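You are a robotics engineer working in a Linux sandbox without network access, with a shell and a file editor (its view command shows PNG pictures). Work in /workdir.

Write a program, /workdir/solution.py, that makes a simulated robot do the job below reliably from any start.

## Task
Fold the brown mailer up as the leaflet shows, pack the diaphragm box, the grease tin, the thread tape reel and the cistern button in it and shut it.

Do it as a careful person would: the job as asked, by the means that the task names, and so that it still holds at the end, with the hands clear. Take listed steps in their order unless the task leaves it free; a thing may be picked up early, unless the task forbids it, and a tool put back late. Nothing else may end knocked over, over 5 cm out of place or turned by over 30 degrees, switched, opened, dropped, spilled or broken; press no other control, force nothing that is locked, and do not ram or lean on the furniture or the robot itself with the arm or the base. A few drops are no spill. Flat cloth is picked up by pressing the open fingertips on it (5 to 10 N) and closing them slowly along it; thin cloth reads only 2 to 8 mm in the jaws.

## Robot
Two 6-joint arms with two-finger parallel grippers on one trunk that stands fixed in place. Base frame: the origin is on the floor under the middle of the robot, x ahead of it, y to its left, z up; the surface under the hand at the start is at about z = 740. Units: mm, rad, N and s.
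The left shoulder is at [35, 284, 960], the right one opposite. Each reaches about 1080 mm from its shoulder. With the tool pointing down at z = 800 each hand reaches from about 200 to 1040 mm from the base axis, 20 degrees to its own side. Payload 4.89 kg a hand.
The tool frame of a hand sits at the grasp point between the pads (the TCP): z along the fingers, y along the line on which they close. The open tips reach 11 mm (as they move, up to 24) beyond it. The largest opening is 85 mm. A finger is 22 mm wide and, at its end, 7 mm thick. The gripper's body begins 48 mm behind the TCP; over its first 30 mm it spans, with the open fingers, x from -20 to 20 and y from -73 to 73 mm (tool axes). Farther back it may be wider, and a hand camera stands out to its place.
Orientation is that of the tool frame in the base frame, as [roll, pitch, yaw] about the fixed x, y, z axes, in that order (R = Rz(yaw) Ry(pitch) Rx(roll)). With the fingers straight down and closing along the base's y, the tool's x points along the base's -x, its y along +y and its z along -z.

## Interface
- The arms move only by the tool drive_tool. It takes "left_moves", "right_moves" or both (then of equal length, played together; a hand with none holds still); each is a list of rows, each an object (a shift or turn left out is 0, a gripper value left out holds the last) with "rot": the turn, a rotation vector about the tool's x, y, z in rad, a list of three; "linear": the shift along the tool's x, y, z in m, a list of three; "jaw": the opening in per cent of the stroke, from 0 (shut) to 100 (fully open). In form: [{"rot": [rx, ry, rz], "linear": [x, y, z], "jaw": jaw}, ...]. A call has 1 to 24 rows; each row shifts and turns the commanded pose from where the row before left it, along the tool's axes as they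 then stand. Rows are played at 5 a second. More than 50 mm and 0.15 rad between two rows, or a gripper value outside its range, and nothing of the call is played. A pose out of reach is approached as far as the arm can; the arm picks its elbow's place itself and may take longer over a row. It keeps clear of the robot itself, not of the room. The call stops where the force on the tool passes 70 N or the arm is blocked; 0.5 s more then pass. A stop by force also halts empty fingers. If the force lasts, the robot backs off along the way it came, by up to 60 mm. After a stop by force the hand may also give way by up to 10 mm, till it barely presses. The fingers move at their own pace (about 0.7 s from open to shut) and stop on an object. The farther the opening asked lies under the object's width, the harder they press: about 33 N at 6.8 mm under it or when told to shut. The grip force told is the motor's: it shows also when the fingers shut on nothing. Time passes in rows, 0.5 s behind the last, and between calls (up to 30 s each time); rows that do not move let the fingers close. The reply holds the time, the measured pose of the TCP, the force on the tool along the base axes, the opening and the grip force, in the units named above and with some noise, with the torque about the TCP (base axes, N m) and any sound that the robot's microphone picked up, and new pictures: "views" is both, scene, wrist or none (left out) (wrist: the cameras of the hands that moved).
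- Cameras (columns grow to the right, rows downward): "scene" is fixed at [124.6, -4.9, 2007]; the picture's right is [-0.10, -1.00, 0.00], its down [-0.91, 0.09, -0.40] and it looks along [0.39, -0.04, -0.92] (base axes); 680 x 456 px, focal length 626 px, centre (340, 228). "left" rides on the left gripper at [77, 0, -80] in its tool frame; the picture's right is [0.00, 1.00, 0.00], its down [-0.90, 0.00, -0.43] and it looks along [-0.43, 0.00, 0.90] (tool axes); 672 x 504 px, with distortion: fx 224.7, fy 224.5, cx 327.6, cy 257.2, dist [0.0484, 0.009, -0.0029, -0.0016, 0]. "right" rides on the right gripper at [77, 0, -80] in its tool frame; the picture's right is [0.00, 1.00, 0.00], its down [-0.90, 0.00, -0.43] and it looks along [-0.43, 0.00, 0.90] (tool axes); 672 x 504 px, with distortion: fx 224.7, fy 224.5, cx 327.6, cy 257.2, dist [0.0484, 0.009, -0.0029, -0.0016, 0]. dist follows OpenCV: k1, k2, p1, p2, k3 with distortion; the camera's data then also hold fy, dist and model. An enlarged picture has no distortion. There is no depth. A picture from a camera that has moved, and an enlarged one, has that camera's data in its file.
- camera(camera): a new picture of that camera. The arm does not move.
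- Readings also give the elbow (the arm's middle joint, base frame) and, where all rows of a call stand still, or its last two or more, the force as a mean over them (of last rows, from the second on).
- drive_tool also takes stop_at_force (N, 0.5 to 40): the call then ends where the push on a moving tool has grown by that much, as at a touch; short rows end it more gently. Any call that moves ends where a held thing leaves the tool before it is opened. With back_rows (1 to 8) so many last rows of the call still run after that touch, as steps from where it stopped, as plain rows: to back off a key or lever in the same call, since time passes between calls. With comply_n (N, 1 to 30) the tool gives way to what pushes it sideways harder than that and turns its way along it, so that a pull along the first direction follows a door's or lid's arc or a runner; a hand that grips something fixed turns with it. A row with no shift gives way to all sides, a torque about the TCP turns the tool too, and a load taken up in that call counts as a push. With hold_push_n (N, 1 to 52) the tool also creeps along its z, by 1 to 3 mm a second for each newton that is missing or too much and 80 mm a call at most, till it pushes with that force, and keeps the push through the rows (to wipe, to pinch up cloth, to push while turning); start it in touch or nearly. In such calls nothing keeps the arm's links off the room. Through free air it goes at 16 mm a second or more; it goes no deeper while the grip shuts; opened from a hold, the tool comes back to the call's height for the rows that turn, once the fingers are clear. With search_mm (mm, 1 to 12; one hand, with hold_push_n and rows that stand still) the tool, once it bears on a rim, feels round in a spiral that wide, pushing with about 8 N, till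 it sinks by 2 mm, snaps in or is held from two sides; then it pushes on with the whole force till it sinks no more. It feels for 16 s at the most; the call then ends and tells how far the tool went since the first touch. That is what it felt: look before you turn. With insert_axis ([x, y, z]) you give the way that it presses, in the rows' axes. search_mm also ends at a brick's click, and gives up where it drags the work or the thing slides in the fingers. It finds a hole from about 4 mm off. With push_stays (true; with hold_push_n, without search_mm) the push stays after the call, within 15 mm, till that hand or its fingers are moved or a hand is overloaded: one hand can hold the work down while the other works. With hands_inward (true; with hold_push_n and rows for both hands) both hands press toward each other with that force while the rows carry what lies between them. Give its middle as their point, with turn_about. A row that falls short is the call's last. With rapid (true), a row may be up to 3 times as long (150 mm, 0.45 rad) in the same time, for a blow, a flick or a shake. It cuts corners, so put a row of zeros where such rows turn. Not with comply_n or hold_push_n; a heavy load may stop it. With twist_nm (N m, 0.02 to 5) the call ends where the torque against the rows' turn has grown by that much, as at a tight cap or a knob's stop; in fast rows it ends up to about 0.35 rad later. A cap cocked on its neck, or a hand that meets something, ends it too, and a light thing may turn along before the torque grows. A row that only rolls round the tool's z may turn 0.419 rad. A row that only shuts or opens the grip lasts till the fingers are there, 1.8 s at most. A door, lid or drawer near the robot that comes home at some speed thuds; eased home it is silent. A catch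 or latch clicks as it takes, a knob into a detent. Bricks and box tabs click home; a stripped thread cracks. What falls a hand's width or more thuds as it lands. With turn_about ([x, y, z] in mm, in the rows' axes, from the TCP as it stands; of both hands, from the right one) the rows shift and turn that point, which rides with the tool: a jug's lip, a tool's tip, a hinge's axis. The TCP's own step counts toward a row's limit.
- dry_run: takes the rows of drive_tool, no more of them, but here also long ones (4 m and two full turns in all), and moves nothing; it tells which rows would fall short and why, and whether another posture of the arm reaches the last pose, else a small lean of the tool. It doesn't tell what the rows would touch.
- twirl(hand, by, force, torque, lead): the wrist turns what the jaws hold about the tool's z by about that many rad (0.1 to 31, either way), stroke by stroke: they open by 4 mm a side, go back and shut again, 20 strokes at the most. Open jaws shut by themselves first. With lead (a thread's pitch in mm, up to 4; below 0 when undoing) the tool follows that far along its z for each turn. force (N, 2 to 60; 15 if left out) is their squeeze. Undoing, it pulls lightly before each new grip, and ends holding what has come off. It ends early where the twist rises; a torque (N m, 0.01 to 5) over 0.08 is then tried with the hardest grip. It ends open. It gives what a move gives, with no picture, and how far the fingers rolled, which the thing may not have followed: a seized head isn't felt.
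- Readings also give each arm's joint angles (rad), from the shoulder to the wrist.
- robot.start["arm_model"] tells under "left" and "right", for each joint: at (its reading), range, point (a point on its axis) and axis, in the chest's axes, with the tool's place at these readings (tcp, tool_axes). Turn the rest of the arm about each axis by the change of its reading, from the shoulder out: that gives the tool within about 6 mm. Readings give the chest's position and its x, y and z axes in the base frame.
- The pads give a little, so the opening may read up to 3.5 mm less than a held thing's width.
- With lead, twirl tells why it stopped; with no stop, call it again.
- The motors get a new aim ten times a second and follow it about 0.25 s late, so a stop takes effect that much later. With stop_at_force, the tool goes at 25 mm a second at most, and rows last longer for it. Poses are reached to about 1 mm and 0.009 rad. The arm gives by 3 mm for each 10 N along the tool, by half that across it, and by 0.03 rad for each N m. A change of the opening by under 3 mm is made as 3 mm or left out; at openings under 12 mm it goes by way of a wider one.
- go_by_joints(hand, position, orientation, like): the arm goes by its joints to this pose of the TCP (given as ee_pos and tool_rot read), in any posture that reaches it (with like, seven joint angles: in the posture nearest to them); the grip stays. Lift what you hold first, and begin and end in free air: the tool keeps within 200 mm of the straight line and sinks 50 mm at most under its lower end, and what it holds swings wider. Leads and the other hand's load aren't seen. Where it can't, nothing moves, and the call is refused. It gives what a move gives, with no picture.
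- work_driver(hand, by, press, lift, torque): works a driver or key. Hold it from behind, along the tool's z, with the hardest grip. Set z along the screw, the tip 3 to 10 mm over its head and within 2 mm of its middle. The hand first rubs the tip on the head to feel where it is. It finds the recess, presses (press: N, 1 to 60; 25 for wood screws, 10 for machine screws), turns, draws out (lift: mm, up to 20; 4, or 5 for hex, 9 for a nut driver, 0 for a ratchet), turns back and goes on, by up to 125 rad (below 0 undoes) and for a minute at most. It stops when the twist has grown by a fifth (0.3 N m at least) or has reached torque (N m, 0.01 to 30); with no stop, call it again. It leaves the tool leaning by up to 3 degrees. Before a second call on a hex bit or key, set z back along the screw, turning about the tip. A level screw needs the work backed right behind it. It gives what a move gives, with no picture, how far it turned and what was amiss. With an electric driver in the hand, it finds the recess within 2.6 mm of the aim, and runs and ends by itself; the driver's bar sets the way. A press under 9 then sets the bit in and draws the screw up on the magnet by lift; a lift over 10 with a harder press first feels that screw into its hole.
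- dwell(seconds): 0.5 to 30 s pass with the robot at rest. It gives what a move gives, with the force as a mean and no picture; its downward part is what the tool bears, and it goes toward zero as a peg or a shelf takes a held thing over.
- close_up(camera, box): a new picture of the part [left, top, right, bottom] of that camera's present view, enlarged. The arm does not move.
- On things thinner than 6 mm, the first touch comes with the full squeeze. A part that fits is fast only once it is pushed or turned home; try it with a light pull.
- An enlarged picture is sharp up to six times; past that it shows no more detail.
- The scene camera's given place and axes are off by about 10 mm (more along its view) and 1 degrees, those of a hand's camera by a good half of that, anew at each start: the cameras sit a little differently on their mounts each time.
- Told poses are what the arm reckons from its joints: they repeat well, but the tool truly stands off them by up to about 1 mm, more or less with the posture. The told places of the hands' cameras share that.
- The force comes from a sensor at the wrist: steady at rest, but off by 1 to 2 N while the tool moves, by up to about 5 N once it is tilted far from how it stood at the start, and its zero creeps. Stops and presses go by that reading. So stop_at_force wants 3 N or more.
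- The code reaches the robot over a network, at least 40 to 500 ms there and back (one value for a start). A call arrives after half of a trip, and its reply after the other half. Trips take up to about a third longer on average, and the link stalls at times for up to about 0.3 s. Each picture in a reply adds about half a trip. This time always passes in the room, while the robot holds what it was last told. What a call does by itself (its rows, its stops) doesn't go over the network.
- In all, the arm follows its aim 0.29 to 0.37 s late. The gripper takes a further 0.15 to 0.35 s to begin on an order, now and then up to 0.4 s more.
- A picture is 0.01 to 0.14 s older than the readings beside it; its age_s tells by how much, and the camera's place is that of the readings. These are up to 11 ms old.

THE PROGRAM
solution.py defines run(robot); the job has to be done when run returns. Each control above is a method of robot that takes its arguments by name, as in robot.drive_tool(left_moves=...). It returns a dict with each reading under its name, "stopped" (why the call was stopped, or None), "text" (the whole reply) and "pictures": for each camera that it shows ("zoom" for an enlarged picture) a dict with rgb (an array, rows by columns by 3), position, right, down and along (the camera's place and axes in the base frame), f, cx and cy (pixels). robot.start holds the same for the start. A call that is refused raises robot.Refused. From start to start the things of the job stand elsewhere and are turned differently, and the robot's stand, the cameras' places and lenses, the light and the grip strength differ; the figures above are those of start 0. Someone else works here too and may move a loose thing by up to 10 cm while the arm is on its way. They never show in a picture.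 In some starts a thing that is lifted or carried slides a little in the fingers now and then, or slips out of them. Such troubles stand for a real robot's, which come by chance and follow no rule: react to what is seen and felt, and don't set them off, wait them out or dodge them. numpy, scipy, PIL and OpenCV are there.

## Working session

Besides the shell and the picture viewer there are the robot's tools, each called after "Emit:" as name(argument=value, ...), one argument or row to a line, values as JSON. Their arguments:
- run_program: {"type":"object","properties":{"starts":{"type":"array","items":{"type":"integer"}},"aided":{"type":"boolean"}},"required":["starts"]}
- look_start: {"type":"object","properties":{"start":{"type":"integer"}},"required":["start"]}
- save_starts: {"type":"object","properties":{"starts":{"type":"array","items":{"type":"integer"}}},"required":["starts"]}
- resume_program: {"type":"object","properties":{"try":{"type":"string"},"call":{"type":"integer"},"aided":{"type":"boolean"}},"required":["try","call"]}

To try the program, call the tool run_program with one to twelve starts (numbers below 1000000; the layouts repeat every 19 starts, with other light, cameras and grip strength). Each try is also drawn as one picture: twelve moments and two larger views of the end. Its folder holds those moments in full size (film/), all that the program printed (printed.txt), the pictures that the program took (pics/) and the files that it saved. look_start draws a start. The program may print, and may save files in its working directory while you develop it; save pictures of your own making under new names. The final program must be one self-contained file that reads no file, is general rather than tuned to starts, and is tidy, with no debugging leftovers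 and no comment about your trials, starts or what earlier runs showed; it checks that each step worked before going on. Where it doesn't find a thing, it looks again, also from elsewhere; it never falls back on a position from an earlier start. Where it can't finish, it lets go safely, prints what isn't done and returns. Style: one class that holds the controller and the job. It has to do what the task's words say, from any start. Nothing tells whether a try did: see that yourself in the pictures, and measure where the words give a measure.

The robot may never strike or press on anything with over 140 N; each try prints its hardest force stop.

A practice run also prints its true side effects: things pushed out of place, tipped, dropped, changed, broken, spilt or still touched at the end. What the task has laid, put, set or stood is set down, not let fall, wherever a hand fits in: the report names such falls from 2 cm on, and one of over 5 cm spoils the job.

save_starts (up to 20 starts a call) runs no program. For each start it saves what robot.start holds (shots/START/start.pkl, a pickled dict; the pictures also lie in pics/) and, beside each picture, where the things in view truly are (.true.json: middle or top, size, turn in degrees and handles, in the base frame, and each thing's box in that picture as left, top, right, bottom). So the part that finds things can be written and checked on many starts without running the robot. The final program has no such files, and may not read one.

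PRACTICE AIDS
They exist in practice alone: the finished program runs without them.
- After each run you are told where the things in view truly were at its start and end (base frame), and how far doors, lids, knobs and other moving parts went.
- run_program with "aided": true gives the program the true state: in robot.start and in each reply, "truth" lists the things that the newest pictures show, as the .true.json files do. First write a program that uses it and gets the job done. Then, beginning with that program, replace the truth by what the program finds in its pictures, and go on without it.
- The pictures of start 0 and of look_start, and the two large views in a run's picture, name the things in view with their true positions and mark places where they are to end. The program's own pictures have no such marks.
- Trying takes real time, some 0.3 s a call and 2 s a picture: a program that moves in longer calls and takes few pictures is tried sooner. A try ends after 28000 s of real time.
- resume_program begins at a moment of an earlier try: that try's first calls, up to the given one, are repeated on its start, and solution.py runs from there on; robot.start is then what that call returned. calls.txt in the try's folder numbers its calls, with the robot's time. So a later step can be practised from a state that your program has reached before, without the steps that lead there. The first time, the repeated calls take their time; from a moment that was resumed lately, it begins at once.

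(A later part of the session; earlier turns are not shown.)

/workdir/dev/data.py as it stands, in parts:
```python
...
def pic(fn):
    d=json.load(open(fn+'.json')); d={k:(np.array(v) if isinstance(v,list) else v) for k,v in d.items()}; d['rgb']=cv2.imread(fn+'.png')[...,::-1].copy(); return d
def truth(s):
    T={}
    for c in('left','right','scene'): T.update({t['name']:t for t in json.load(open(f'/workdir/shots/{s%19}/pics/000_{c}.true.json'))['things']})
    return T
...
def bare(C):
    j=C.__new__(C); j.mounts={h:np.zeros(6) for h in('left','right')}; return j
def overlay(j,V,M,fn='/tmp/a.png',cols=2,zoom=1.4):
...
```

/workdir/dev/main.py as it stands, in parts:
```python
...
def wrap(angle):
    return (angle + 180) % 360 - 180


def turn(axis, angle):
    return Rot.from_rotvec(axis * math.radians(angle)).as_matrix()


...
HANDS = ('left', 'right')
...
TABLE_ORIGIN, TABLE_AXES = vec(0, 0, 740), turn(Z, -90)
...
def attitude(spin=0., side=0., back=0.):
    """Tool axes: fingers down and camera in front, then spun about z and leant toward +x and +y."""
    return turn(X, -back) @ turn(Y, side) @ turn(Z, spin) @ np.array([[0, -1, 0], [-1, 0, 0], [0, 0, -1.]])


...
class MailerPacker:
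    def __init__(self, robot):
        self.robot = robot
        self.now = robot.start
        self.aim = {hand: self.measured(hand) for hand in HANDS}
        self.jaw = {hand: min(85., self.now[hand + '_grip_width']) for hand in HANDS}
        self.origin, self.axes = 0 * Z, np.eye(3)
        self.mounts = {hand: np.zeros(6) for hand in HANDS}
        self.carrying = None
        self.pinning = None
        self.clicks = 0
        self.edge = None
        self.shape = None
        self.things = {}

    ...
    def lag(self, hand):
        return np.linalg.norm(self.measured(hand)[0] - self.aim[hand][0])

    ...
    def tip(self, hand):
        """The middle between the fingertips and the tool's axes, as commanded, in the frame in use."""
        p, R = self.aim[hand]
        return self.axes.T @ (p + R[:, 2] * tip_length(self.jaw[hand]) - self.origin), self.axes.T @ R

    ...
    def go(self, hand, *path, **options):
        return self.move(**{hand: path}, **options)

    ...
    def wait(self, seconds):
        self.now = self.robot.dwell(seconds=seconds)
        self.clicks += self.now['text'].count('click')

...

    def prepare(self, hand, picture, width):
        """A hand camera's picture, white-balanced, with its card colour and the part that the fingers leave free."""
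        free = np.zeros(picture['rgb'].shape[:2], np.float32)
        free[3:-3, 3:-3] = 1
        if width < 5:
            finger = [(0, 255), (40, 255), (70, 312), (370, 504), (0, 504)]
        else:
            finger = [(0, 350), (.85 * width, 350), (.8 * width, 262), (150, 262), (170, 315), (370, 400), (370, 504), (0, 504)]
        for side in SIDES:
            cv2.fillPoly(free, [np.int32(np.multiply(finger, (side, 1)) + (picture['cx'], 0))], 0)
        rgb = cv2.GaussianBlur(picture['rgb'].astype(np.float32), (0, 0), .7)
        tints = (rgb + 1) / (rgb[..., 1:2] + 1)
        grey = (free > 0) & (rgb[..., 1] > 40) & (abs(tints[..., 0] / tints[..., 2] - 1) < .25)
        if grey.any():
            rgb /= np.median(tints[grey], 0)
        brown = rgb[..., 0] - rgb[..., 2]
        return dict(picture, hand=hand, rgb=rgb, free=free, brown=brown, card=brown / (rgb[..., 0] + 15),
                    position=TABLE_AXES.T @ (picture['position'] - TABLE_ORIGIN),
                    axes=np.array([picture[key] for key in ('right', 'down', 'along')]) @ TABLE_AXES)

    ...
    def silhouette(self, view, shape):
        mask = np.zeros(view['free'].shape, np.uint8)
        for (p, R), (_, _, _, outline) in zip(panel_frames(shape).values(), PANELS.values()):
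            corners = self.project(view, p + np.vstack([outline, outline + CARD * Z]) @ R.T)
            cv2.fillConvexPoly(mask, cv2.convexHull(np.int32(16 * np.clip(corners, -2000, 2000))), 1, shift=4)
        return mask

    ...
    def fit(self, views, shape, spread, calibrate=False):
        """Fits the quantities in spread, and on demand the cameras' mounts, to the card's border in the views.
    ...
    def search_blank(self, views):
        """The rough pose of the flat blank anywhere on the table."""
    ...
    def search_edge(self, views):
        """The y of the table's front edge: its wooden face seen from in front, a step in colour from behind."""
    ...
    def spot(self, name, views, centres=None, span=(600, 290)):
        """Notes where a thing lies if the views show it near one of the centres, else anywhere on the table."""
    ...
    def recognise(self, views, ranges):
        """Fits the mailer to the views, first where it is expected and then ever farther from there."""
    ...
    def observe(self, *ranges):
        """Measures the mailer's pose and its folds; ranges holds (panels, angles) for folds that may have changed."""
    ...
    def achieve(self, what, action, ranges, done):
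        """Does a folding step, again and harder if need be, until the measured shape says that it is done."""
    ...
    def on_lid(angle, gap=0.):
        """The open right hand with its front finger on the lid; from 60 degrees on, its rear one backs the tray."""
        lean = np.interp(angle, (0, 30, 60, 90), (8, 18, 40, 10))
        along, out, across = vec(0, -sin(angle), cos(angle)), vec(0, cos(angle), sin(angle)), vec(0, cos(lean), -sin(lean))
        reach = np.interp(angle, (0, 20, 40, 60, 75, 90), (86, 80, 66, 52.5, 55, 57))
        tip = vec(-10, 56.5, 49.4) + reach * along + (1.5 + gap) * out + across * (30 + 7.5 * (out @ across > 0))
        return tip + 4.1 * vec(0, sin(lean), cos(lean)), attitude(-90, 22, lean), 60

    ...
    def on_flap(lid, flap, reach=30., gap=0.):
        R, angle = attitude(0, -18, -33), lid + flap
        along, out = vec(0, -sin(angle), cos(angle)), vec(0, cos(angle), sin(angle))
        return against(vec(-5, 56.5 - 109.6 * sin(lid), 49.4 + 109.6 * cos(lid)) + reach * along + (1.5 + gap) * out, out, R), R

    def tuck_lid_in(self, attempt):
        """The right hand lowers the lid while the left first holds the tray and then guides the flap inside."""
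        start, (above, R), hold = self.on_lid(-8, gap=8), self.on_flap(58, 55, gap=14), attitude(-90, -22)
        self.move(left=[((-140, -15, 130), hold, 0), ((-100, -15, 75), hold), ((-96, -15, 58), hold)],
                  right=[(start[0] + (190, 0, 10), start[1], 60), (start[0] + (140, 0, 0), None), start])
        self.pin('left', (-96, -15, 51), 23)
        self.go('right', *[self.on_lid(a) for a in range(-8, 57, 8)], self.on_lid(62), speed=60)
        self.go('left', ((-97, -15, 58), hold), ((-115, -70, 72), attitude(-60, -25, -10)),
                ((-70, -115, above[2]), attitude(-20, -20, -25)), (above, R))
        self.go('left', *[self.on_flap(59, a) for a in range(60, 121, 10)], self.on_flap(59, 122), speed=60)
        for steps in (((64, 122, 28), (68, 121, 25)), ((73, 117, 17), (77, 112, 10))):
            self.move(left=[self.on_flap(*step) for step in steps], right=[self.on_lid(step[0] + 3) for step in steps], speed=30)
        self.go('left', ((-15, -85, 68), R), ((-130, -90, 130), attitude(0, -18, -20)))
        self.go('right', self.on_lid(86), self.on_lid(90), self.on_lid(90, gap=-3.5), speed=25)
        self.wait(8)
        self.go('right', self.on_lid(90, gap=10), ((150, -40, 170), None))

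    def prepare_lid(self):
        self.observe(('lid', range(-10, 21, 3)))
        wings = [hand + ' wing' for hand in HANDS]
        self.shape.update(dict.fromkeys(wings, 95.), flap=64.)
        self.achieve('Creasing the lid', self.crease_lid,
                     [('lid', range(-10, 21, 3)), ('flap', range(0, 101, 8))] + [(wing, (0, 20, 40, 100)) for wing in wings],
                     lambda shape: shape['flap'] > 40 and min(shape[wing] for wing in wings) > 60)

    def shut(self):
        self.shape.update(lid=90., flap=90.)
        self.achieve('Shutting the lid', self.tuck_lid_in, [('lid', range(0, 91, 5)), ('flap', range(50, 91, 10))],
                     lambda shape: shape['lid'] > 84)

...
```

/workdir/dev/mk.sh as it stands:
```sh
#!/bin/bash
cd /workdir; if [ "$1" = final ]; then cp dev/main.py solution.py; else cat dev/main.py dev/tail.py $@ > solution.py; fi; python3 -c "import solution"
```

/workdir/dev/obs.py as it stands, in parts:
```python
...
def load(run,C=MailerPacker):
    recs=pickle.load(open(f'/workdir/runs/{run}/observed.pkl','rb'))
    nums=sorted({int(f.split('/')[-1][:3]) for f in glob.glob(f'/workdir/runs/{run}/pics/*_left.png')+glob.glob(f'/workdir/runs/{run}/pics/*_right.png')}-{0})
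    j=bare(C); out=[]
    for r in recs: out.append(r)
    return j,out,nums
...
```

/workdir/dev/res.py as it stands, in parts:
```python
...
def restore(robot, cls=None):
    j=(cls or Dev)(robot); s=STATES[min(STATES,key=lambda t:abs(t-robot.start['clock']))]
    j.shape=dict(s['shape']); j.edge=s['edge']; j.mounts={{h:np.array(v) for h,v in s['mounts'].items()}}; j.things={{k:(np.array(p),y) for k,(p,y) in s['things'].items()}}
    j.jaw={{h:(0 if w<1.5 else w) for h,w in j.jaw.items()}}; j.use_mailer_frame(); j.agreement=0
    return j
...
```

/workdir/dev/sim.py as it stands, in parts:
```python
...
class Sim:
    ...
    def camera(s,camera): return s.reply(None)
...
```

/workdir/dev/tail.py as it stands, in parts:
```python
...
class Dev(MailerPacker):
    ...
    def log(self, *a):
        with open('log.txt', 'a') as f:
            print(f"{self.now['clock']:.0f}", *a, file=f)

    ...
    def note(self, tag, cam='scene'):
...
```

```bash
cd /workdir/dev; python3 - <<'E'
s=open('main.py').read()
s=s.replace("""        tints = (rgb + 1) / (rgb[..., 1:2] + 1)
        grey = (free > 0) & (rgb[..., 1] > 40) & (abs(tints[..., 0] / tints[..., 2] - 1) < .25)
        if grey.any():
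            rgb /= np.median(tints[grey], 0)
""","""        rgb /= self.white(hand, rgb[free > 0])
""")
s=s.replace('''    def prepare(self, hand, picture, width):
''','''    def white(self, hand, colours):
        """The tint of the grey table among a picture's colours; it is the commonest in most pictures of a camera."""
        tints = ((colours + 1) / (colours[:, 1:2] + 1))[colours[:, 1] >= .6 * np.median(colours[:, 1])]
        warmth = np.log(tints[:, 0] / tints[:, 2])
        counts, bounds = np.histogram(warmth, 50, (-1, 1))
        self.casts[hand].append(bounds[counts.argmax() + 1] - .02)
        return np.median(tints[abs(warmth - np.median(self.casts[hand])) < .22], 0)

    def prepare(self, hand, picture, width):
''')
s=s.replace("""        self.carrying = None
        self.pinning = None
""","""        self.casts = {hand: [] for hand in HANDS}
        self.carrying = None
        self.pinning = None
""")
open('main.py','w').write(s)
s=open('data.py').read()
s=s.replace("j.mounts={h:np.zeros(6) for h in('left','right')};","j.mounts={h:np.zeros(6) for h in('left','right')}; j.casts={h:[] for h in('left','right')};")
open('data.py','w').write(s)
E
cat > /tmp/body.py <<'E'

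class T(Dev):
    trace = False
    def move(self, *a, **k):
        r = super().move(*a, **k)
        if self.trace:
            self.note('m ' + ' '.join(f"{h[0]}{np.round(self.tip(h)[0]).astype(int)} lag {self.lag(h):.1f}" for h in HANDS), 'scene')
            self.robot.camera(camera='right'); self.robot.camera(camera='left')
        return r

def run(robot):
    j = restore(robot, T)
    j.shape.update(lid=90., flap=90.)
    j.trace = True
    j.tuck_lid_in(0)
    j.trace = False
    j.observe(('lid', range(0, 91, 5)), ('flap', range(50, 91, 10)))
E
python3 res.py 052_start103 759 /tmp/body.py; ls ../runs/052_start103/film; cat ../runs/052_start103/pics/005_left.json | head -c 600
```

```text
052_start103 call 396 t 758.6
00_0s.png
01_38s.png
02_75s.png
03_131s.png
04_167s.png
05_232s.png
06_294s.png
07_408s.png
08_508s.png
09_695s.png
10_815s.png
11_938s.png
{"position": [623.5, 230.3, 1153.2], "right": [0.0009, 1.0, -0.0016], "down": [0.9024, -0.0001, 0.4309], "along": [0.4309, -0.0019, -0.9024], "f": 224.7, "cx": 327.6, "cy": 257.2, "fy": 224.5, "dist": [0.0484, 0.009, -0.0029, -0.0016, 0], "model": "radial", "age_s": 0.027}
```

```bash
cd /workdir/dev; python3 - <<'E'
s=open('main.py').read()
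s=s.replace("""        return np.median(tints[abs(warmth - np.median(self.casts[hand])) < .22], 0)
""","""        off = abs(warmth - np.median(self.casts[hand]))
        return np.median(tints[off < off.min() + .22], 0)
""")
open('main.py','w').write(s)
E
cat > vtest.py <<'E'
"""vtest.py MODE RUN...: replays the saved observes with perturbed pictures."""
import sys,pickle,time
from data import *
import main as M
mode=sys.argv[1]
rng=np.random.default_rng(0)
def perturb(p,g):
    if mode=='none': return p
    rgb=p['rgb'].astype(np.float32)*g['gain']
    if g['blur']: rgb=cv2.GaussianBlur(rgb,(0,0),g['blur'])
    rgb+=rng.normal(0,g['noise'],rgb.shape)
    return dict(p,rgb=np.uint8(np.clip(rgb,0,255)))
for run in sys.argv[2:]:
    d=f'/workdir/runs/{run}/'
    calls={round(float(l.split()[1]),1):int(l.split()[0]) for l in open(d+'calls.txt') if l[0].isdigit()}
    G={}
    for h in M.HANDS:
        w=rng.choice([-.14,.14]); G[h]=dict(gain=np.exp(np.array([w,rng.uniform(-.06,.06),-w])+rng.choice([-.4,.25])),blur=rng.choice([0,.8]),noise=rng.choice([0,4]))
    j=bare(M.MailerPacker)
    get=lambda n,h,w=0:j.prepare(h,perturb(pic(d+f'pics/{n:03d}_{h}'),G[h]),w)
    nums=sorted({int(f.split('/')[-1][:3]) for f in glob.glob(d+'pics/*_left.png')})
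    V=[get(n,h) for n in nums[1:6] for h in M.HANDS]
    shape,q=j.fit(V,j.search_blank(V),dict(x=50,y=50,yaw=20),calibrate=True)
    j.edge=j.search_edge(V); j.things={}
    O=pickle.load(open(d+'observed.pkl','rb'))
    T=truth(int(run.split('start')[1]))
    out=[]
    for name in M.WIDTH:
        ok=j.spot(name,V) if j.edge else False
        out.append(f"{np.linalg.norm((j.things[name][0]-M.TABLE_AXES.T@(T[name]['centre']-M.TABLE_ORIGIN))[:2]):.0f}" if ok else 'NO')
    res=[]
    for o in O:
        n=calls[min(calls,key=lambda t:abs(t-o['clock']))]
        j.shape=dict(o['before'])
        ok=j.recognise([get(n,h) for h in M.HANDS],o['ranges'])
        t=o['true']
        e=max([abs(M.wrap(j.shape[k]-t[k])) for k in('x','y','yaw') if k in t],default=0)
        big=[f"{k}:{j.shape[k]:.0f}/{t[k]:.0f}" for k in t if k in M.PANELS and abs(j.shape[k]-t[k])>(3 if k in('front','back','lid') else 18)]
        res.append(f"{e:.1f}"+('' if ok else 'FAIL')+(str(big) if big else ''))
    print(run,*[f"{h[0]}{np.round(G[h]['gain'],2)}" for h in M.HANDS if mode!='none'],f'q={q:.2f} edge',j.edge,O[0]['edge'],out,*res,flush=True)
E
python3 res.py 052_start103 759 /tmp/body.py
export PYTHONPATH=$PYTHONPATH:.; R=$(ls ../runs | grep ^052_); (OMP_NUM_THREADS=1 python3 vtest.py none $R > /tmp/v_none.txt 2>&1; OMP_NUM_THREADS=1 python3 vtest.py hard $R > /tmp/v_hard.txt 2>&1) > /dev/null 2>&1 &
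sleep 60; cat /tmp/v_none.txt
```

```text
052_start103 call 396 t 758.6
Traceback (most recent call last):
  File "/workdir/dev/vtest.py", line 35, in <module>
    ok=j.recognise([get(n,h) for h in M.HANDS],o['ranges'])
                    ~~~^^^^^
  File "/workdir/dev/vtest.py", line 20, in <lambda>
    get=lambda n,h,w=0:j.prepare(h,perturb(pic(d+f'pics/{n:03d}_{h}'),G[h]),w)
                                           ~~~^^^^^^^^^^^^^^^^^^^^^^^
  File "/workdir/dev/data.py", line 4, in pic
    d=json.load(open(fn+'.json')); d={k:(np.array(v) if isinstance(v,list) else v) for k,v in d.items()}; d['rgb']=cv2.imread(fn+'.png')[...,::-1].copy(); return d
                ~~~~^^^^^^^^^^^^
FileNotFoundError: [Errno 2] No such file or directory: '/workdir/runs/052_start100/pics/041_left.json'
```

Emit:
resume_program(
  try="052_start103",
  call=396,
  aided=true,
)

```text
start 103: the program ran to its end; ended at 810 s after 57 calls; force stops 0; side effects: none; picture: runs/053_start103/film.png
truly, at the start (base frame, mm): brown mailer middle [778.0, -122.0, 741.0], turned 77.0 degrees; diaphragm box middle [996.0, 332.0, 749.0], turned -126.0 degrees; brown mailer inside top [774.0, -121.0, 743.0], turned 77.0 degrees; grease tin middle [792.0, 180.0, 749.0], turned 65.0 degrees; thread tape reel middle [644.0, -346.0, 748.0], turned 117.0 degrees; cistern button middle [813.0, -383.0, 749.0], turned 97.0 degrees; brown mailer left inner wall middle [740.0, -289.0, 741.0], turned to 0.0 degrees (shut 90.0, open 0.0); brown mailer left wall top middle [746.0, -263.0, 741.0], turned to 0.0 degrees (shut 90.0, open 0.0); brown mailer left back ear middle [675.0, -216.0, 741.0], turned to 0.0 degrees (shut 90.0, open 0.0); brown mailer left outer wall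 middle [752.0, -236.0, 741.0], turned to -0.0 degrees (shut 90.0, open 0.0); brown mailer left lid wing middle [599.0, -182.0, 741.0], turned to 0.0 degrees (shut 90.0, open 0.0); brown mailer left front ear middle [830.0, -251.0, 741.0], turned to -0.0 degrees (shut 90.0, open 0.0); brown mailer right lid wing middle [643.0, 11.0, 741.0], turned to 0.0 degrees (shut 90.0, open 0.0); brown mailer tuck flap middle [549.0, -69.0, 741.0], turned to -0.0 degrees (shut 90.0, open 0.0); brown mailer back wall middle [699.0, -104.0, 741.0], turned to -0.0 degrees (shut 90.0, open 0.0); brown mailer right back ear middle [726.0, 7.0, 741.0], turned to 0.0 degrees (shut 90.0, open 0.0)
truly, at the end (base frame, mm): brown mailer middle [649.0, 44.0, 741.0], turned -90.0 degrees; diaphragm box middle [654.0, 82.0, 752.0], turned 180.0 degrees; grease tin middle [653.0, 82.0, 771.0], turned 79.0 degrees; thread tape reel middle [653.0, 11.0, 751.0], turned 117.0 degrees; cistern button middle [651.0, 11.0, 769.0], turned 97.0 degrees; brown mailer right lid wing middle [648.0, -37.0, 809.0], turned to 93.9 degrees (shut 90.0, open 0.0); brown mailer right wall top middle [648.0, -46.0, 790.0], turned to 90.0 degrees (shut 90.0, open 0.0); brown mailer left lid wing middle [650.0, 122.0, 810.0], turned to 103.1 degrees (shut 90.0, open 0.0); brown mailer left wall top middle [650.0, 135.0, 789.0], turned to 91.3 degrees (shut 90.0, open 0.0); brown mailer right outer wall middle [648.0, -49.0, 766.0], turned to 89.4 degrees (shut 90.0, open 0.0); brown mailer right inner wall middle [648.0, -42.0, 766.0], turned to 89.1 degrees (shut 90.0, open 0.0); brown mailer right front ear middle [617.0, -46.0, 764.0], turned to 89.5 degrees (shut 90.0, open 0.0); brown mailer left outer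 wall middle [650.0, 138.0, 766.0], turned to 89.4 degrees (shut 90.0, open 0.0); brown mailer tuck flap middle [596.0, 45.0, 850.0], turned to 47.1 degrees (shut 90.0, open 0.0); brown mailer lid middle [660.0, 44.0, 822.0], turned to 52.5 degrees (shut 90.0, open 0.0); brown mailer front wall middle [593.0, 45.0, 765.0], turned to 90.8 degrees (shut 90.0, open 0.0)
truly, parts that move: brown mailer left inner wall turns from 90 (shut) to 0 (open) degrees: 0 at the start, 0 to 108.2 on the way, 87.9 at the end; brown mailer left wall top turns from 90 (shut) to 0 (open) degrees: 0 at the start, -0.5 to 99.2 on the way, 91.3 at the end; brown mailer left back ear turns from 90 (shut) to 0 (open) degrees: 0 at the start, -78.2 to 157.1 on the way, 89.5 at the end; brown mailer left outer wall turns from 90 (shut) to 0 (open) degrees: -0 at the start, -0.1 to 90.5 on the way, 89.4 at the end; brown mailer left lid wing turns from 90 (shut) to 0 (open) degrees: 0 at the start, -34.9 to 172 on the way, 103.1 at the end; brown mailer left front ear turns from 90 (shut) to 0 (open) degrees: -0 at the start, -78.7 to 159.5 on the way, 89.5 at the end; brown mailer right lid wing turns from 90 (shut) to 0 (open) degrees: 0 at the start, -35.5 to 172 on the way, 93.9 at the end; brown mailer tuck flap turns from 90 (shut) to 0 (open) degrees: -0 at the start, -0 to 101.3 on the way, 47.1 at the end
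```

```bash
cd /workdir; cut -c1-330 runs/053_start103/log.txt; ls runs/053_start103/pics | tr '\n' ' ' | head -c 1500; head -3 runs/053_start103/calls.txt; sed -n 38,44p runs/052_start100/calls.txt; ls runs/052_start100/pics | sed -n 30,45p | tr '\n' ' '
```

```text
759 tuck_lid_in 0
764 [m l[-96 -15  58] lag 0.8 r[-10 116 132] lag 1.8] (-53,90,741) 0 0 FW=90 LBE=90 LFE=90 LIW=88 LLWn=103 LOW=89 LWT=91 RLWn=94 TF=57 | 1,1,-1 -0,-1,-1
765 [m l[-96 -15  50] lag 0.6 r[-10 116 132] lag 1.7] (-53,90,741) 0 0 BW=90 FW=90 LLWn=103 LOW=89 LWT=91 RBE=90 RIW=89 ROW=89 RWT=90 TF=57 | 1,1,-1 -0,-1,-0
767 [m l[-96 -15  40] lag 7.3 r[-10 116 132] lag 1.3] (-53,90,741) 0 0 BW=90 FW=90 LLWn=103 LOW=89 LWT=91 RBE=90 RIW=89 ROW=89 RWT=90 TF=57 | 0,-4,17 -0,-1,-1
768 [m l[-96 -15  39] lag 9.1 r[-10 116 132] lag 1.1] (-53,90,741) 0 0 BW=90 FW=90 LLWn=103 LOW=89 LWT=91 RIW=89 ROW=89 RWT=90 TF=57 | 1,-4,21 -0,-1,-1
768     press l 23 21N z=38.7 clicks 0
772 [m l[-96 -15  39] lag 9.0 r[-10  37  60] lag 1.5] (-53,90,741) 0 0 BW=92 FW=90 LLWn=103 LOW=89 LWT=91 lid=59 RBE=90 RIW=89 ROW=89 TF=57 | 0,-3,21 -2,-2,4
776 [m l[ -5 -72 114] lag 1.9 r[-10  37  60] lag 1.3] (-53,90,741) 0 0 BW=92 FW=90 LIW=88 LLWn=103 LOW=89 LWT=91 lid=58 ROW=89 TF=57 | 0,-1,1 -2,-2,4
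779 [m l[ -5 -49  76] lag 4.6 r[-10  37  60] lag 2.2] (-52,94,741) 0 0 BW=91 FW=90 LIW=88 LLWn=103 LWT=91 lid=62 RIW=89 RLWn=94 RWT=90 TF=100 | -0,-7,5 -1,3,1
780 [m l[ -5 -54  64] lag 3.7 r[-10  34  58] lag 3.0] (-52,96,741) 0 0 BW=91 FW=90 LFE=90 LIW=88 LLWn=103 LOW=89 LWT=91 lid=67 RIW=89 RWT=90 TF=100 | -1,-6,5 -1,5,4
783 [m l[ -5 -61  62] lag 0.9 r[-10  32  54] lag 3.8] (-52,96,741) -1 0 BW=92 FW=89 LIW=88 LLWn=103 LOW=89 LWT=91 lid=74 RIW=89 ROW=89 RWT=90 TF=76 | 1,-6,1 -1,5,8
787 [m l[-130  -90  130] lag 1.0 r[-10  32  54] lag 0.9] (-53,90,741) -1 0 BW=92 FW=89 LFE=90 LIW=88 LLWn=103 LOW=89 LWT=91 lid=77 ROW=89 RWT=90 TF=58 | 1,0,-0 -1,-1,2
789 [m l[-130  -90  130] lag 1.1 r[-10  30  46] lag 4.6] (-53,88,741) -1 0 BW=92 FW=90 LFE=90 LIW=88 LLWn=103 LOW=89 LWT=91 lid=86 ROW=89 RWT=90 TF=48 | 1,-0,-0 -0,-0,11
800 [m l[-130  -90  130] lag 0.4 r[150 -40 170] lag 0.9] (-44,80,741) 0 0 BW=91 FW=91 LFE=90 LIW=88 LLWn=103 LOW=89 LWT=91 lid=52 RIW=89 ROW=89 RWT=90 TF=47 | 1,-0,-0 -1,-0,-0
810   observe L1 q=0.98 (-45,79.5,-0.4) err -1.5,0.0,-0.4 front=92 back=92 lid=51/52 flap=49 LFE=90/90 LBE=89 LWn=101/103 LW=90/89 LT=90/91 LL=90/88 RFE=90/90 RBE=90 RWn=97/94 RW=90/89 RT=90/90 RL=90/89
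446_scene.json 446_scene.png 447_right.json 447_right.png 448_left.json 448_left.png 450_scene.json 450_scene.png 451_right.json 451_right.png 452_left.json 452_left.png 454_scene.json 454_scene.png 455_right.json 455_right.png 456_left.json 456_left.png 458_scene.json 458_scene.png 459_right.json 459_right.png 460_left.json 460_left.png 462_scene.json 462_scene.png 463_right.json 463_right.png 464_left.json 464_left.png 466_scene.json 466_scene.png 467_right.json 467_right.png 468_left.json 468_left.png 470_scene.json 470_scene.png 471_right.json 471_right.png 472_left.json 472_left.png 474_scene.json 474_scene.png 475_right.json 475_right.png 476_left.json 476_left.png 479_scene.json 479_scene.png 480_right.json 480_right.png 481_left.json 481_left.png 485_scene.json 485_scene.png 486_right.json 486_right.png 487_left.json 487_left.png 489_scene.json 489_scene.png 490_right.json 490_right.png 491_left.json 491_left.png 494_scene.json 494_scene.png 495_right.json 495_right.png 496_left.json 496_left.png 499_left.json 499_left.png 499_right.json 499_right.png 1 2.7 s drive_tool
2 3.7 s drive_tool
3 6.5 s drive_tool
38 83.4 s drive_tool
39 84.6 s drive_tool
40 87.6 s drive_tool
41 88.8 s drive_tool
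42 93.1 s drive_tool
43 94.3 s drive_tool
44 96.3 s drive_tool
032_left.png 035_right.json 035_right.png 051_right.json 051_right.png 054_left.json 054_left.png 054_right.json 054_right.png 057_left.json 057_left.png 057_right.json 057_right.png 064_left.json 064_left.png 064_right.json 
```

```bash
cd /workdir/dev; python3 - <<'E'
s=open('main.py').read()
a=s.index("        self.go('left', *[self.on_flap(59, a) for a in range(60, 121, 10)]")
b=s.index("    def prepare_lid")
s=s[:a]+"""        self.go('left', *[self.on_flap(58, a) for a in range(60, 141, 10)], speed=60)
        for steps in (((63, 139, 29), (68, 136, 26), (71, 132, 21)), ((74, 125, 16), (77, 115, 10))):
            self.move(left=[self.on_flap(*step) for step in steps], right=[self.on_lid(step[0] + 3) for step in steps], speed=30)
        self.go('left', ((-15, -85, 68), R), ((-130, -90, 130), attitude(0, -18, -20)))
        self.go('right', self.on_lid(86), self.on_lid(90), self.on_lid(90, gap=-3.5), speed=25)
        self.wait(8)
        self.go('right', self.on_lid(90, gap=10), self.on_lid(90, gap=90), ((150, -10, 170), None))

"""+s[b:]
open('main.py','w').write(s)
s=open('vtest.py').read()
s=s.replace("n=calls[min(calls,key=lambda t:abs(t-o['clock']))]","n=min(nums,key=lambda k:abs(times.get(k,-99)-o['clock'])+1000*(k not in both))")
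s=s.replace("    V=[get","    times={n:t for t,n in calls.items()}; both={n for n in nums if glob.glob(d+f'pics/{n:03d}_right.png')}\n    V=[get")
open('vtest.py','w').write(s)
E
sed -i "/self.robot.camera(camera='right')/d" /tmp/body.py; python3 res.py 052_start103 759 /tmp/body.py; grep -c . ../runs/052_start100/calls.txt; grep -n camera ../runs/052_start100/calls.txt | head -3; ls ../runs/052_start100/pics | tail -4;  ls ../runs/052_start100/pics | grep png | tr '\n' ' '; python3 -c "
import pickle
print([round(o['clock'],1) for o in pickle.load(open('../runs/052_start100/observed.pkl','rb'))])"
```

```text
052_start103 call 396 t 758.6
382
113:113 288.4 s camera
192:192 472.8 s camera
203:203 492.4 s camera
430_left.json
430_left.png
430_right.json
430_right.png
000_left.png 000_right.png 000_scene.png 002_left.png 002_right.png 005_left.png 005_right.png 008_left.png 008_right.png 012_left.png 012_right.png 014_left.png 014_right.png 017_left.png 032_left.png 035_right.png 051_right.png 054_left.png 054_right.png 057_left.png 057_right.png 064_left.png 064_right.png 067_left.png 067_right.png 074_left.png 074_right.png 078_left.png 078_right.png 085_left.png 085_right.png 088_left.png 088_right.png 094_left.png 094_right.png 126_left.png 126_right.png 142_right.png 148_left.png 148_right.png 169_left.png 169_right.png 189_left.png 189_right.png 209_left.png 209_right.png 219_left.png 219_right.png 230_right.png 242_right.png 252_left.png 252_right.png 266_left.png 272_left.png 282_left.png 293_left.png 293_right.png 305_left.png 305_right.png 308_left.png 323_left.png 325_left.png 328_left.png 343_left.png 345_left.png 348_right.png 363_right.png 365_right.png 368_right.png 382_right.png 385_right.png 389_left.png 389_right.png 413_left.png 413_right.png 430_left.png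 430_right.png [88.8, 120.8, 147.1, 173.4, 188.1, 259.5, 297.9, 344.3, 388.1, 431.9, 452.4, 511.6, 591.1, 614.4, 762.7, 822.0, 869.9]
```

Emit:
resume_program(
  try="052_start103",
  call=396,
  aided=true,
)

```text
start 103: the program ran to its end; ended at 806 s after 31 calls; force stops 0; side effects: none; picture: runs/054_start103/film.png
truly, at the start (base frame, mm): brown mailer middle [778.0, -122.0, 741.0], turned 77.0 degrees; diaphragm box middle [996.0, 332.0, 749.0], turned -126.0 degrees; brown mailer inside top [774.0, -121.0, 743.0], turned 77.0 degrees; grease tin middle [792.0, 180.0, 749.0], turned 65.0 degrees; thread tape reel middle [644.0, -346.0, 748.0], turned 117.0 degrees; cistern button middle [813.0, -383.0, 749.0], turned 97.0 degrees; brown mailer left inner wall middle [740.0, -289.0, 741.0], turned to 0.0 degrees (shut 90.0, open 0.0); brown mailer left wall top middle [746.0, -263.0, 741.0], turned to 0.0 degrees (shut 90.0, open 0.0); brown mailer left back ear middle [675.0, -216.0, 741.0], turned to 0.0 degrees (shut 90.0, open 0.0); brown mailer left outer wall middle [752.0, -236.0, 741.0], turned to -0.0 degrees (shut 90.0, open 0.0); brown mailer left lid wing middle [599.0, -182.0, 741.0], turned to 0.0 degrees (shut 90.0, open 0.0); brown mailer left front ear middle [830.0, -251.0, 741.0], turned to -0.0 degrees (shut 90.0, open 0.0); brown mailer right lid wing middle [643.0, 11.0, 741.0], turned to 0.0 degrees (shut 90.0, open 0.0); brown mailer tuck flap middle [549.0, -69.0, 741.0], turned to -0.0 degrees (shut 90.0, open 0.0); brown mailer back wall middle [699.0, -104.0, 741.0], turned to -0.0 degrees (shut 90.0, open 0.0); brown mailer right back ear middle [726.0, 7.0, 741.0], turned to 0.0 degrees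 (shut 90.0, open 0.0)
truly, at the end (base frame, mm): brown mailer right wall top middle [660.0, -36.0, 790.0], turned to 90.0 degrees (shut 90.0, open 0.0); brown mailer left wall top middle [662.0, 144.0, 789.0], turned to 91.3 degrees (shut 90.0, open 0.0); brown mailer right outer wall middle [660.0, -40.0, 766.0], turned to 89.4 degrees (shut 90.0, open 0.0); brown mailer left outer wall middle [662.0, 148.0, 766.0], turned to 89.4 degrees (shut 90.0, open 0.0); brown mailer right lid wing middle [659.0, -27.0, 771.0], turned to 93.9 degrees (shut 90.0, open 0.0); brown mailer right inner wall middle [660.0, -32.0, 766.0], turned to 89.1 degrees (shut 90.0, open 0.0); brown mailer left inner wall middle [662.0, 140.0, 766.0], turned to 87.9 degrees (shut 90.0, open 0.0); brown mailer left lid wing middle [661.0, 132.0, 771.0], turned to 103.0 degrees (shut 90.0, open 0.0); brown mailer lid middle [661.0, 54.0, 788.0], turned to 90.2 degrees (shut 90.0, open 0.0); brown mailer tuck flap middle [607.0, 54.0, 766.0], turned to 89.3 degrees (shut 90.0, open 0.0); brown mailer front wall middle [604.0, 55.0, 765.0], turned to 89.0 degrees (shut 90.0, open 0.0); brown mailer back wall middle [717.0, 53.0, 766.0], turned to 91.4 degrees (shut 90.0, open 0.0)
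truly, parts that move: brown mailer left inner wall turns from 90 (shut) to 0 (open) degrees: 0 at the start, 0 to 87.9 on the way, 87.9 at the end; brown mailer left wall top turns from 90 (shut) to 0 (open) degrees: 0 at the start, 0 to 91.3 on the way, 91.3 at the end; brown mailer left back ear turns from 90 (shut) to 0 (open) degrees: 0 at the start, 0 to 89.5 on the way, 89.5 at the end; brown mailer left outer wall turns from 90 (shut) to 0 (open) degrees: -0 at the start, -0 to 89.4 on the way, 89.4 at the end; brown mailer left lid wing turns from 90 (shut) to 0 (open) degrees: 0 at the start, 0 to 103.3 on the way, 103 at the end; brown mailer left front ear turns from 90 (shut) to 0 (open) degrees: -0 at the start, -0 to 89.5 on the way, 89.5 at the end; brown mailer right lid wing turns from 90 (shut) to 0 (open) degrees: 0 at the start, 0 to 94.1 on the way, 93.9 at the end; brown mailer tuck flap turns from 90 (shut) to 0 (open) degrees: -0 at the start, -0 to 118.7 on the way, 89.3 at the end
```

```bash
cd /workdir; sed -E 's/ (LBE|LFE|LIW|LOW|LWT|RBE|RIW|ROW|RWT|LLWn|RLWn)=[0-9]+//g' runs/054_start103/log.txt | cut -c1-230
```

```text
759 tuck_lid_in 0
764 [m l[-96 -15  58] lag 0.8 r[-10 116 132] lag 1.8] (-53,90,741) 0 0 FW=90 TF=57 | 1,1,-1 -0,-1,-1
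765 [m l[-96 -15  50] lag 0.6 r[-10 116 132] lag 1.7] (-53,90,741) 0 0 FW=90 TF=57 | 1,1,-1 -0,-1,-1
766 [m l[-96 -15  40] lag 7.5 r[-10 116 132] lag 1.3] (-53,90,741) 0 0 FW=90 TF=57 | 1,-4,17 -0,-1,-0
767 [m l[-96 -15  39] lag 9.1 r[-10 116 132] lag 1.3] (-53,90,741) 0 0 FW=90 TF=57 | 1,-4,20 -0,-1,-0
767     press l 23 21N z=38.7 clicks 0
772 [m l[-96 -15  39] lag 9.1 r[-10  37  60] lag 1.5] (-53,90,741) 0 0 BW=92 lid=58 | 0,-2,20 -2,-2,3
775 [m l[ -5 -72 114] lag 1.4 r[-10  37  60] lag 1.5] (-53,90,741) 0 0 BW=92 lid=59 TF=57 | 1,-1,1 -3,-1,4
778 [m l[ -5 -39  75] lag 5.9 r[-10  37  60] lag 4.4] (-52,98,742) -1 0 BW=91 FW=90 lid=63 TF=119 | -1,-13,6 -1,8,-1
780 [m l[ -5 -51  61] lag 3.3 r[-10  33  56] lag 2.7] (-53,96,741) -1 0 BW=91 FW=90 lid=71 TF=111 | -2,-6,0 0,4,2
782 [m l[ -5 -61  62] lag 0.3 r[-10  32  54] lag 1.5] (-54,92,741) -1 0 BW=92 FW=90 lid=77 TF=100 | 1,-4,1 0,0,3
784 [m l[-130  -90  130] lag 0.5 r[-10  32  54] lag 0.7] (-54,92,741) -1 0 BW=92 FW=90 lid=77 TF=99 | 0,0,-0 0,-1,3
786 [m l[-130  -90  130] lag 0.4 r[-10  30  46] lag 1.1] (-54,92,741) -1 0 BW=92 FW=89 lid=90 TF=90 | 1,0,0 -0,1,4
798 [m l[-130  -90  130] lag 0.3 r[150 -10 170] lag 1.3] (-54,92,741) -1 0 RFE=90 | 0,-0,-0 -1,-1,-0
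806   observe L1 q=0.96 (-55,90.9,-0.7)  front=90/89 back=92/91 lid=85/90 flap=90/89 LWn=101/103 LW=90/89 LT=90/91 LL=90/88 RFE=90 RWn=97/94 RW=90/89 RT=90/90 RL=90/89
```

```bash
cd /workdir/dev; export PYTHONPATH=$PYTHONPATH:.; cat > /tmp/ov.py <<'E'
import pickle,sys
from data import *
import main as M
run=sys.argv[1]; d=f'/workdir/runs/{run}/'
o=pickle.load(open(d+'observed.pkl','rb'))[-1]
n=max(int(f.split('/')[-1][:3]) for f in glob.glob(d+'pics/*_left.png'))
j=bare(M.MailerPacker); j.mounts=o['mounts']
ims=[]
for h in M.HANDS:
    v=j.prepare(h,pic(d+f'pics/{n:03d}_{h}'),0)
    a=cv2.resize(np.uint8(np.clip(v['rgb'][...,::-1]*1.3,0,255)),None,fx=4,fy=4,interpolation=cv2.INTER_CUBIC)
    for lid,col in((90,(0,255,0)),(82,(0,0,255))):
        m=cv2.resize(j.silhouette(v,dict(o['after'],lid=lid,flap=90)),None,fx=4,fy=4,interpolation=cv2.INTER_NEAREST)
        c,_=cv2.findContours(m,cv2.RETR_EXTERNAL,cv2.CHAIN_APPROX_NONE); cv2.drawContours(a,c,-1,col,1)
    x,y,w,hh=cv2.boundingRect(m); ims.append(cv2.resize(a[max(0,y-60):y+hh+60,max(0,x-60):x+w+60],(760,640)))
    print(v['position']-(o['after']['x'],o['after']['y'],0))
cv2.imwrite('/tmp/a.png',np.hstack(ims))
E
python3 /tmp/ov.py 052_start103
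```

```text
[-230.1142903   -15.98885282  311.4       ]
[229.4857097  -16.88885282 311.9       ]
```

View /tmp/a.png

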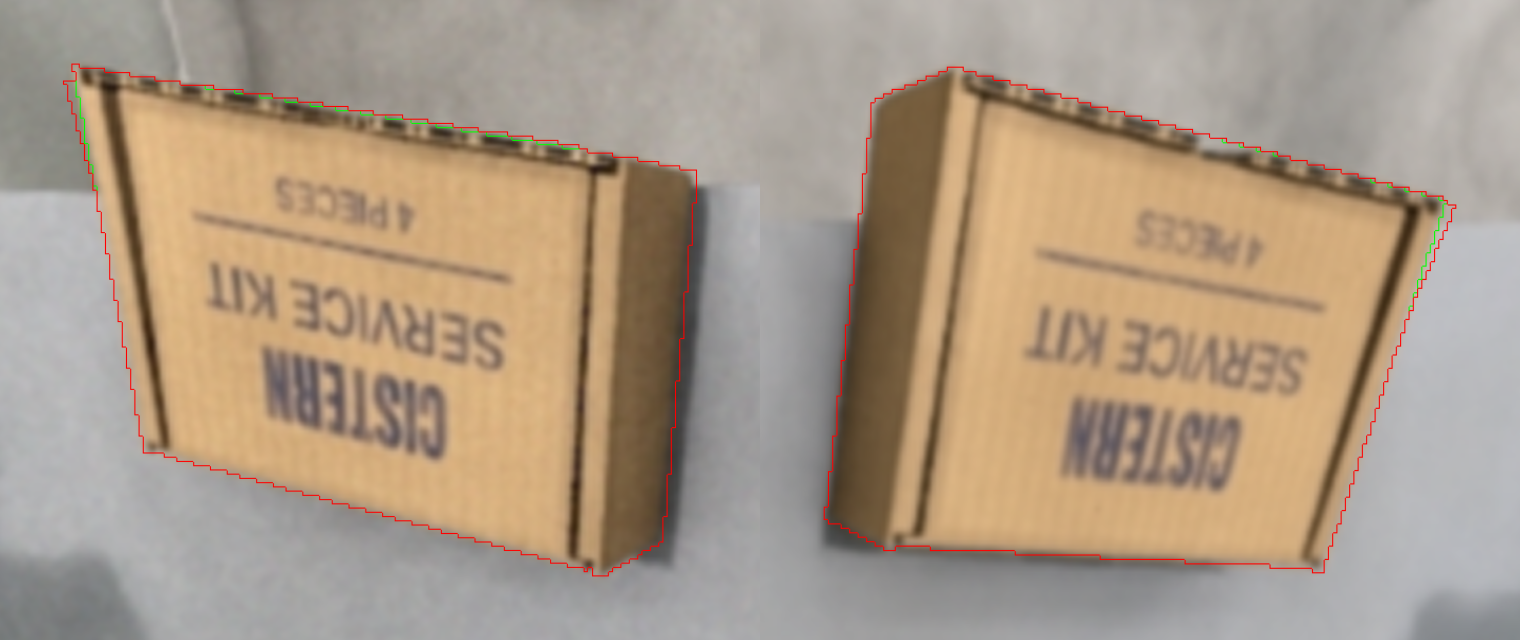

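```bash
cd /workdir/dev; export PYTHONPATH=$PYTHONPATH:.; sed -i 's/(82,(0,0,255))/(85,(0,0,255))/' /tmp/ov.py; python3 /tmp/ov.py 054_start103
```

```text
[-265.56072472  -17.86552334  169.8       ]
[268.13927528 -18.76552334 167.8       ]
```

View /tmp/a.png

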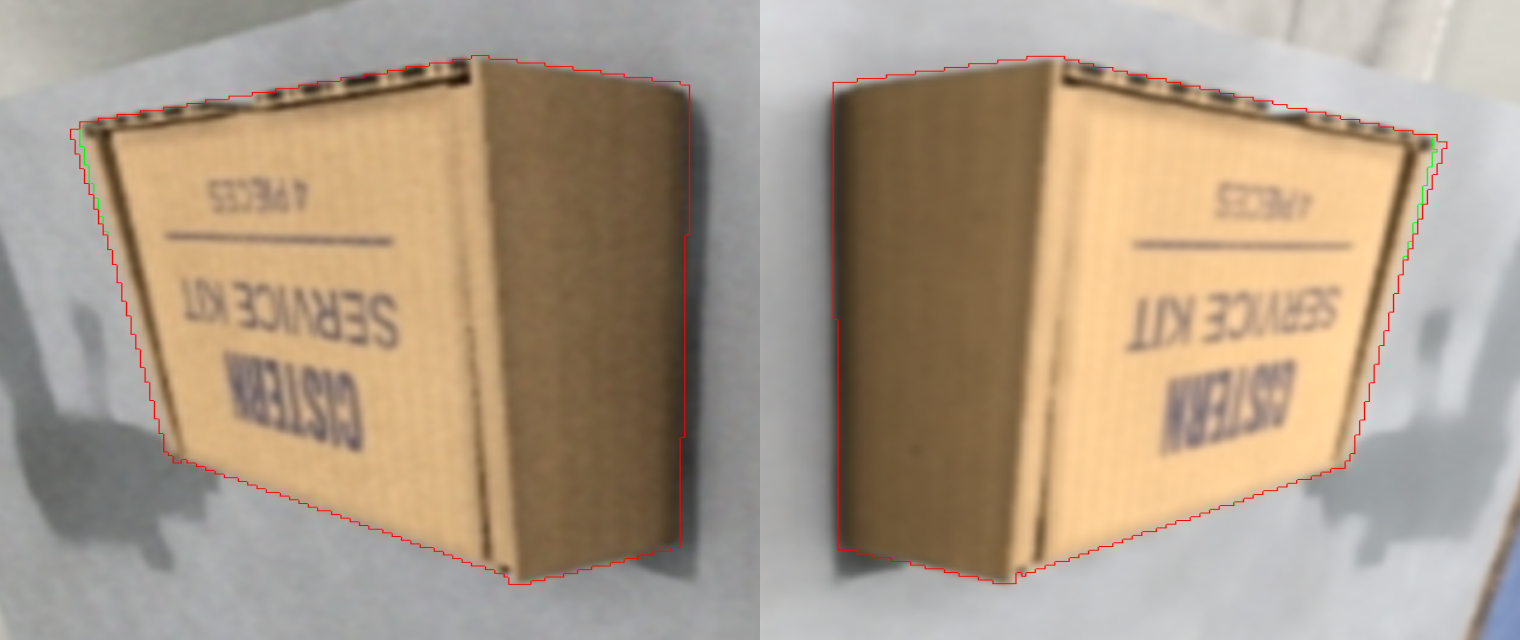

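```bash
cd /workdir/dev; python3 - <<'E'
s=open('main.py').read()
s=s.replace("""        start, (above, R), hold = self.on_lid(-8, gap=8)""","""        self.shape.update(lid=90., flap=90.)
        start, (above, R), hold = self.on_lid(-8, gap=8)""")
s=s.replace("""        self.shape.update(lid=90., flap=90.)
        self.achieve('Shutting""","""        self.achieve('Shutting""")
s=s.replace("shape['lid'] > 84)","shape['lid'] > 82)")
open('main.py','w').write(s)
s=open('vtest.py').read()
s=s.replace("n=min(nums,key=lambda k:abs(times.get(k,-99)-o['clock'])+1000*(k not in both))","""b=o['before']; flat=not any(b[k] for k in M.PANELS) and not o['ranges']
        c=np.array([b['x'],b['y'],0])+(M.turn(M.Z,b['yaw'])@M.MIDDLE-30*M.Y)*flat
        mid=lambda k:sum(M.TABLE_AXES.T@(np.array(json.load(open(d+f'pics/{k:03d}_{h}.json'))['position'])-M.TABLE_ORIGIN) for h in M.HANDS)/2
        n=next((k for k in sorted(both) if k>last and np.linalg.norm((mid(k)-c)[:2]-(0,-17))<4),None)
        if n is None: res.append('?'); continue
        last=n""")
s=s.replace("    res=[]\n","    res=[]; last=nums[5]\n")
open('vtest.py','w').write(s)
E
export PYTHONPATH=$PYTHONPATH:.; R=$(ls ../runs | grep ^052_); (OMP_NUM_THREADS=1 timeout 560 python3 vtest.py none $R > /tmp/v_none.txt 2>&1 &  OMP_NUM_THREADS=1 timeout 560 python3 vtest.py hard $R > /tmp/v_hard.txt 2>&1; wait); cat /tmp/v_none.txt; echo; cat /tmp/v_hard.txt
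```

```text
052_start100 q=0.99 edge 419.5 419.5 ['0', '0', '1', '0'] 0.6 0.8 0.5 0.7 0.6 0.2 0.1 0.2 0.7 0.2 0.6 0.4 0.6 0.4 0.2 0.7 1.0
052_start103 q=0.98 edge 569.5 569.5 ['1', '0', '0', '0'] 0.7 1.0 1.0 0.6 0.4 0.3 0.4 0.5 0.5 0.7 0.2 0.8 1.0 0.8 0.6 0.6 0.3 1.1 0.4 1.0 0.9
052_start104 q=0.99 edge 418.5 418.5 ['2', '1', '2', '1'] 1.1 1.2 1.4 1.2 1.2 1.4 1.4 1.3 1.3 1.0 1.7 1.2 1.3 1.1 1.3 1.5 1.4 0.8
052_start106 q=0.98 edge 418.0 418.0 ['1', '1', '1', '1'] 0.6 0.6 1.2 0.4 0.6 1.2 0.8 0.7 0.7 1.4 1.1 0.6 1.1 1.2 0.9 0.6
052_start107 q=0.98 edge 419.5 419.5 ['1', '0', '1', '0'] 0.6 0.6 0.4 0.5 0.5 0.5 0.3 1.0 1.0 0.7 1.0 1.0 1.3 1.0 0.7 1.0 1.1 2.4
052_start109 q=0.97 edge 418.5 418.5 ['1', '1', '0', '1'] 0.4 0.3 0.5 0.4 0.4 0.7 0.7 0.3 0.5 0.3 0.3 0.6 0.4 0.3 0.5 0.2
052_start112 q=0.98 edge 419.0 419.0 ['1', '2', '0', '0'] 0.4 0.3 0.7 0.4 0.5 0.7 0.6 1.0 0.5 0.6 1.1 0.9 0.6 0.4 0.5 0.9
052_start113 q=0.97 edge 519.0 519.0 ['1', '2', '1', '1'] 0.9 1.0 0.9 1.0 1.4 0.8 1.0 0.7 1.0 1.1 0.9 1.0 0.9 1.3 0.7
052_start95 q=0.99 edge 369.5 369.5 ['0', '2', '1', '1'] 0.6 1.4 0.7 0.5 0.7 0.6 0.4 0.8 1.0 0.6 0.4 1.4 1.4 0.8 1.6
052_start96 q=0.97 edge 569.5 569.5 ['2', '1', '3', '3'] 1.9 2.3 2.1 2.4 2.3 1.5 2.3 1.8 1.7 1.7 1.6 1.3 1.5 1.3 1.2 1.3 1.1 2.0
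Traceback (most recent call last):
  File "/workdir/dev/vtest.py", line 26, in <module>
    O=pickle.load(open(d+'observed.pkl','rb'))
                  ~~~~^^^^^^^^^^^^^^^^^^^^^^^
FileNotFoundError: [Errno 2] No such file or directory: '/workdir/runs/052_start97/observed.pkl'

052_start100 l[1.48 1.25 1.12] r[0.58 0.7  0.77] q=0.99 edge 419.5 419.5 ['0', '0', '1', '1'] 0.6 0.7 0.5 0.9 0.6 0.3 0.2 0.2 0.8 0.2 0.9 0.4 0.6 0.4 0.2 0.8 0.4
052_start103 l[1.48 1.33 1.12] r[0.58 0.65 0.77] q=0.98 edge 569.5 569.5 ['1', '1', '0', '0'] 0.8 1.0 0.8 0.4 0.3 0.2 0.2 0.5 0.5 0.6 0.2 0.4 0.7 0.5 0.3 0.5 0.2 0.5 0.3 0.6 0.3
052_start104 l[0.77 0.7  0.58] r[0.77 0.65 0.58] q=0.99 edge 418.5 418.5 ['2', '1', '2', '1'] 1.1 1.3 1.4 1.2 1.2 1.4 1.5 1.3 1.4 1.0 1.7 1.3 1.3 1.2 1.3 1.5 1.4 0.9
052_start106 l[1.48 1.22 1.12] r[1.12 1.29 1.48] q=0.98 edge 418.0 418.0 ['1', '1', '1', '1'] 0.6 0.5 1.1 0.4 0.6 1.2 0.7 0.5 0.9 1.3 1.2 0.8 1.2 1.3 1.0 1.4
052_start107 l[1.48 1.25 1.12] r[0.58 0.67 0.77] q=0.98 edge 419.5 419.5 ['1', '0', '1', '0'] 0.6 0.7 0.5 0.5 0.6 0.8 0.5 1.2 1.1 0.9 1.0 1.1 1.1 1.0 0.7 0.8 1.1 1.7
052_start109 l[1.48 1.22 1.12] r[0.77 0.67 0.58] q=0.86 edge 418.5 418.5 ['1', '1', '1', '2'] 0.4 0.7 0.7 0.6 0.6 1.2 1.4 0.9 1.1 0.7 0.7 1.2 1.1 0.7 0.8 0.4
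052_start112 l[0.58 0.68 0.77] r[0.58 0.63 0.77] q=0.98 edge 419.0 419.0 ['1', '2', '0', '0'] 0.4 0.3 0.7 0.4 0.5 0.7 0.6 1.0 0.5 0.6 1.1 0.9 0.6 0.5 0.5 0.8
052_start113 l[0.58 0.69 0.77] r[0.77 0.69 0.58] q=0.98 edge 519.0 519.0 ['1', '1', '1', '1'] 0.9 0.5 0.5 1.1 1.4 0.9 0.6 0.7 1.0 1.0 0.9 0.9 0.9 1.0 1.0
052_start95 l[0.58 0.7  0.77] r[1.12 1.35 1.48] q=0.99 edge 369.5 369.5 ['0', '2', '1', '1'] 0.6 1.3 0.5 0.6 0.5 0.6 0.3 0.8 1.0 0.6 0.5 1.6 1.6 0.9 1.4
052_start96 l[0.58 0.65 0.77] r[0.77 0.67 0.58] q=0.97 edge 569.5 569.5 ['2', '1', '2', '3'] 1.8 2.3 2.1 2.4 2.3 1.5 2.2 1.8 1.7 1.7 1.6 1.4 1.5 1.3 1.2 1.3 1.1 2.3
Traceback (most recent call last):
  File "/workdir/dev/vtest.py", line 26, in <module>
    O=pickle.load(open(d+'observed.pkl','rb'))
                  ~~~~^^^^^^^^^^^^^^^^^^^^^^^
FileNotFoundError: [Errno 2] No such file or directory: '/workdir/runs/052_start97/observed.pkl'
```

```bash
cd /workdir/dev; ./mk.sh; export PYTHONPATH=$PYTHONPATH:.; timeout 500 python3 ghost.py "(0,1)" 12 2>&1 | tail -12; cp main.py main_055.py
```

```text
0 370 The mailer is folded, packed and shut.
   t 675 diap[-222   67]>[-290  100] grea[-129  375]>[-290  290] shove0
   turn_ears_in>fold_ears left joint3 8
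   roll_side>lift_side right joint3 7
   roll_side>lift_side left joint3 9
   shut>tuck_lid_in left joint3 7
   shut>observe left joint3 11
1 570 The mailer is folded, packed and shut.
   t 708 diap[-145  131]>[-290  130] grea[103 346]>[500 290] thre[530 119]>[550 110] shove0
   observe>look_from right wall 15
   turn_blank>shove left reach 8
   turn_blank>shove right wall 34
```

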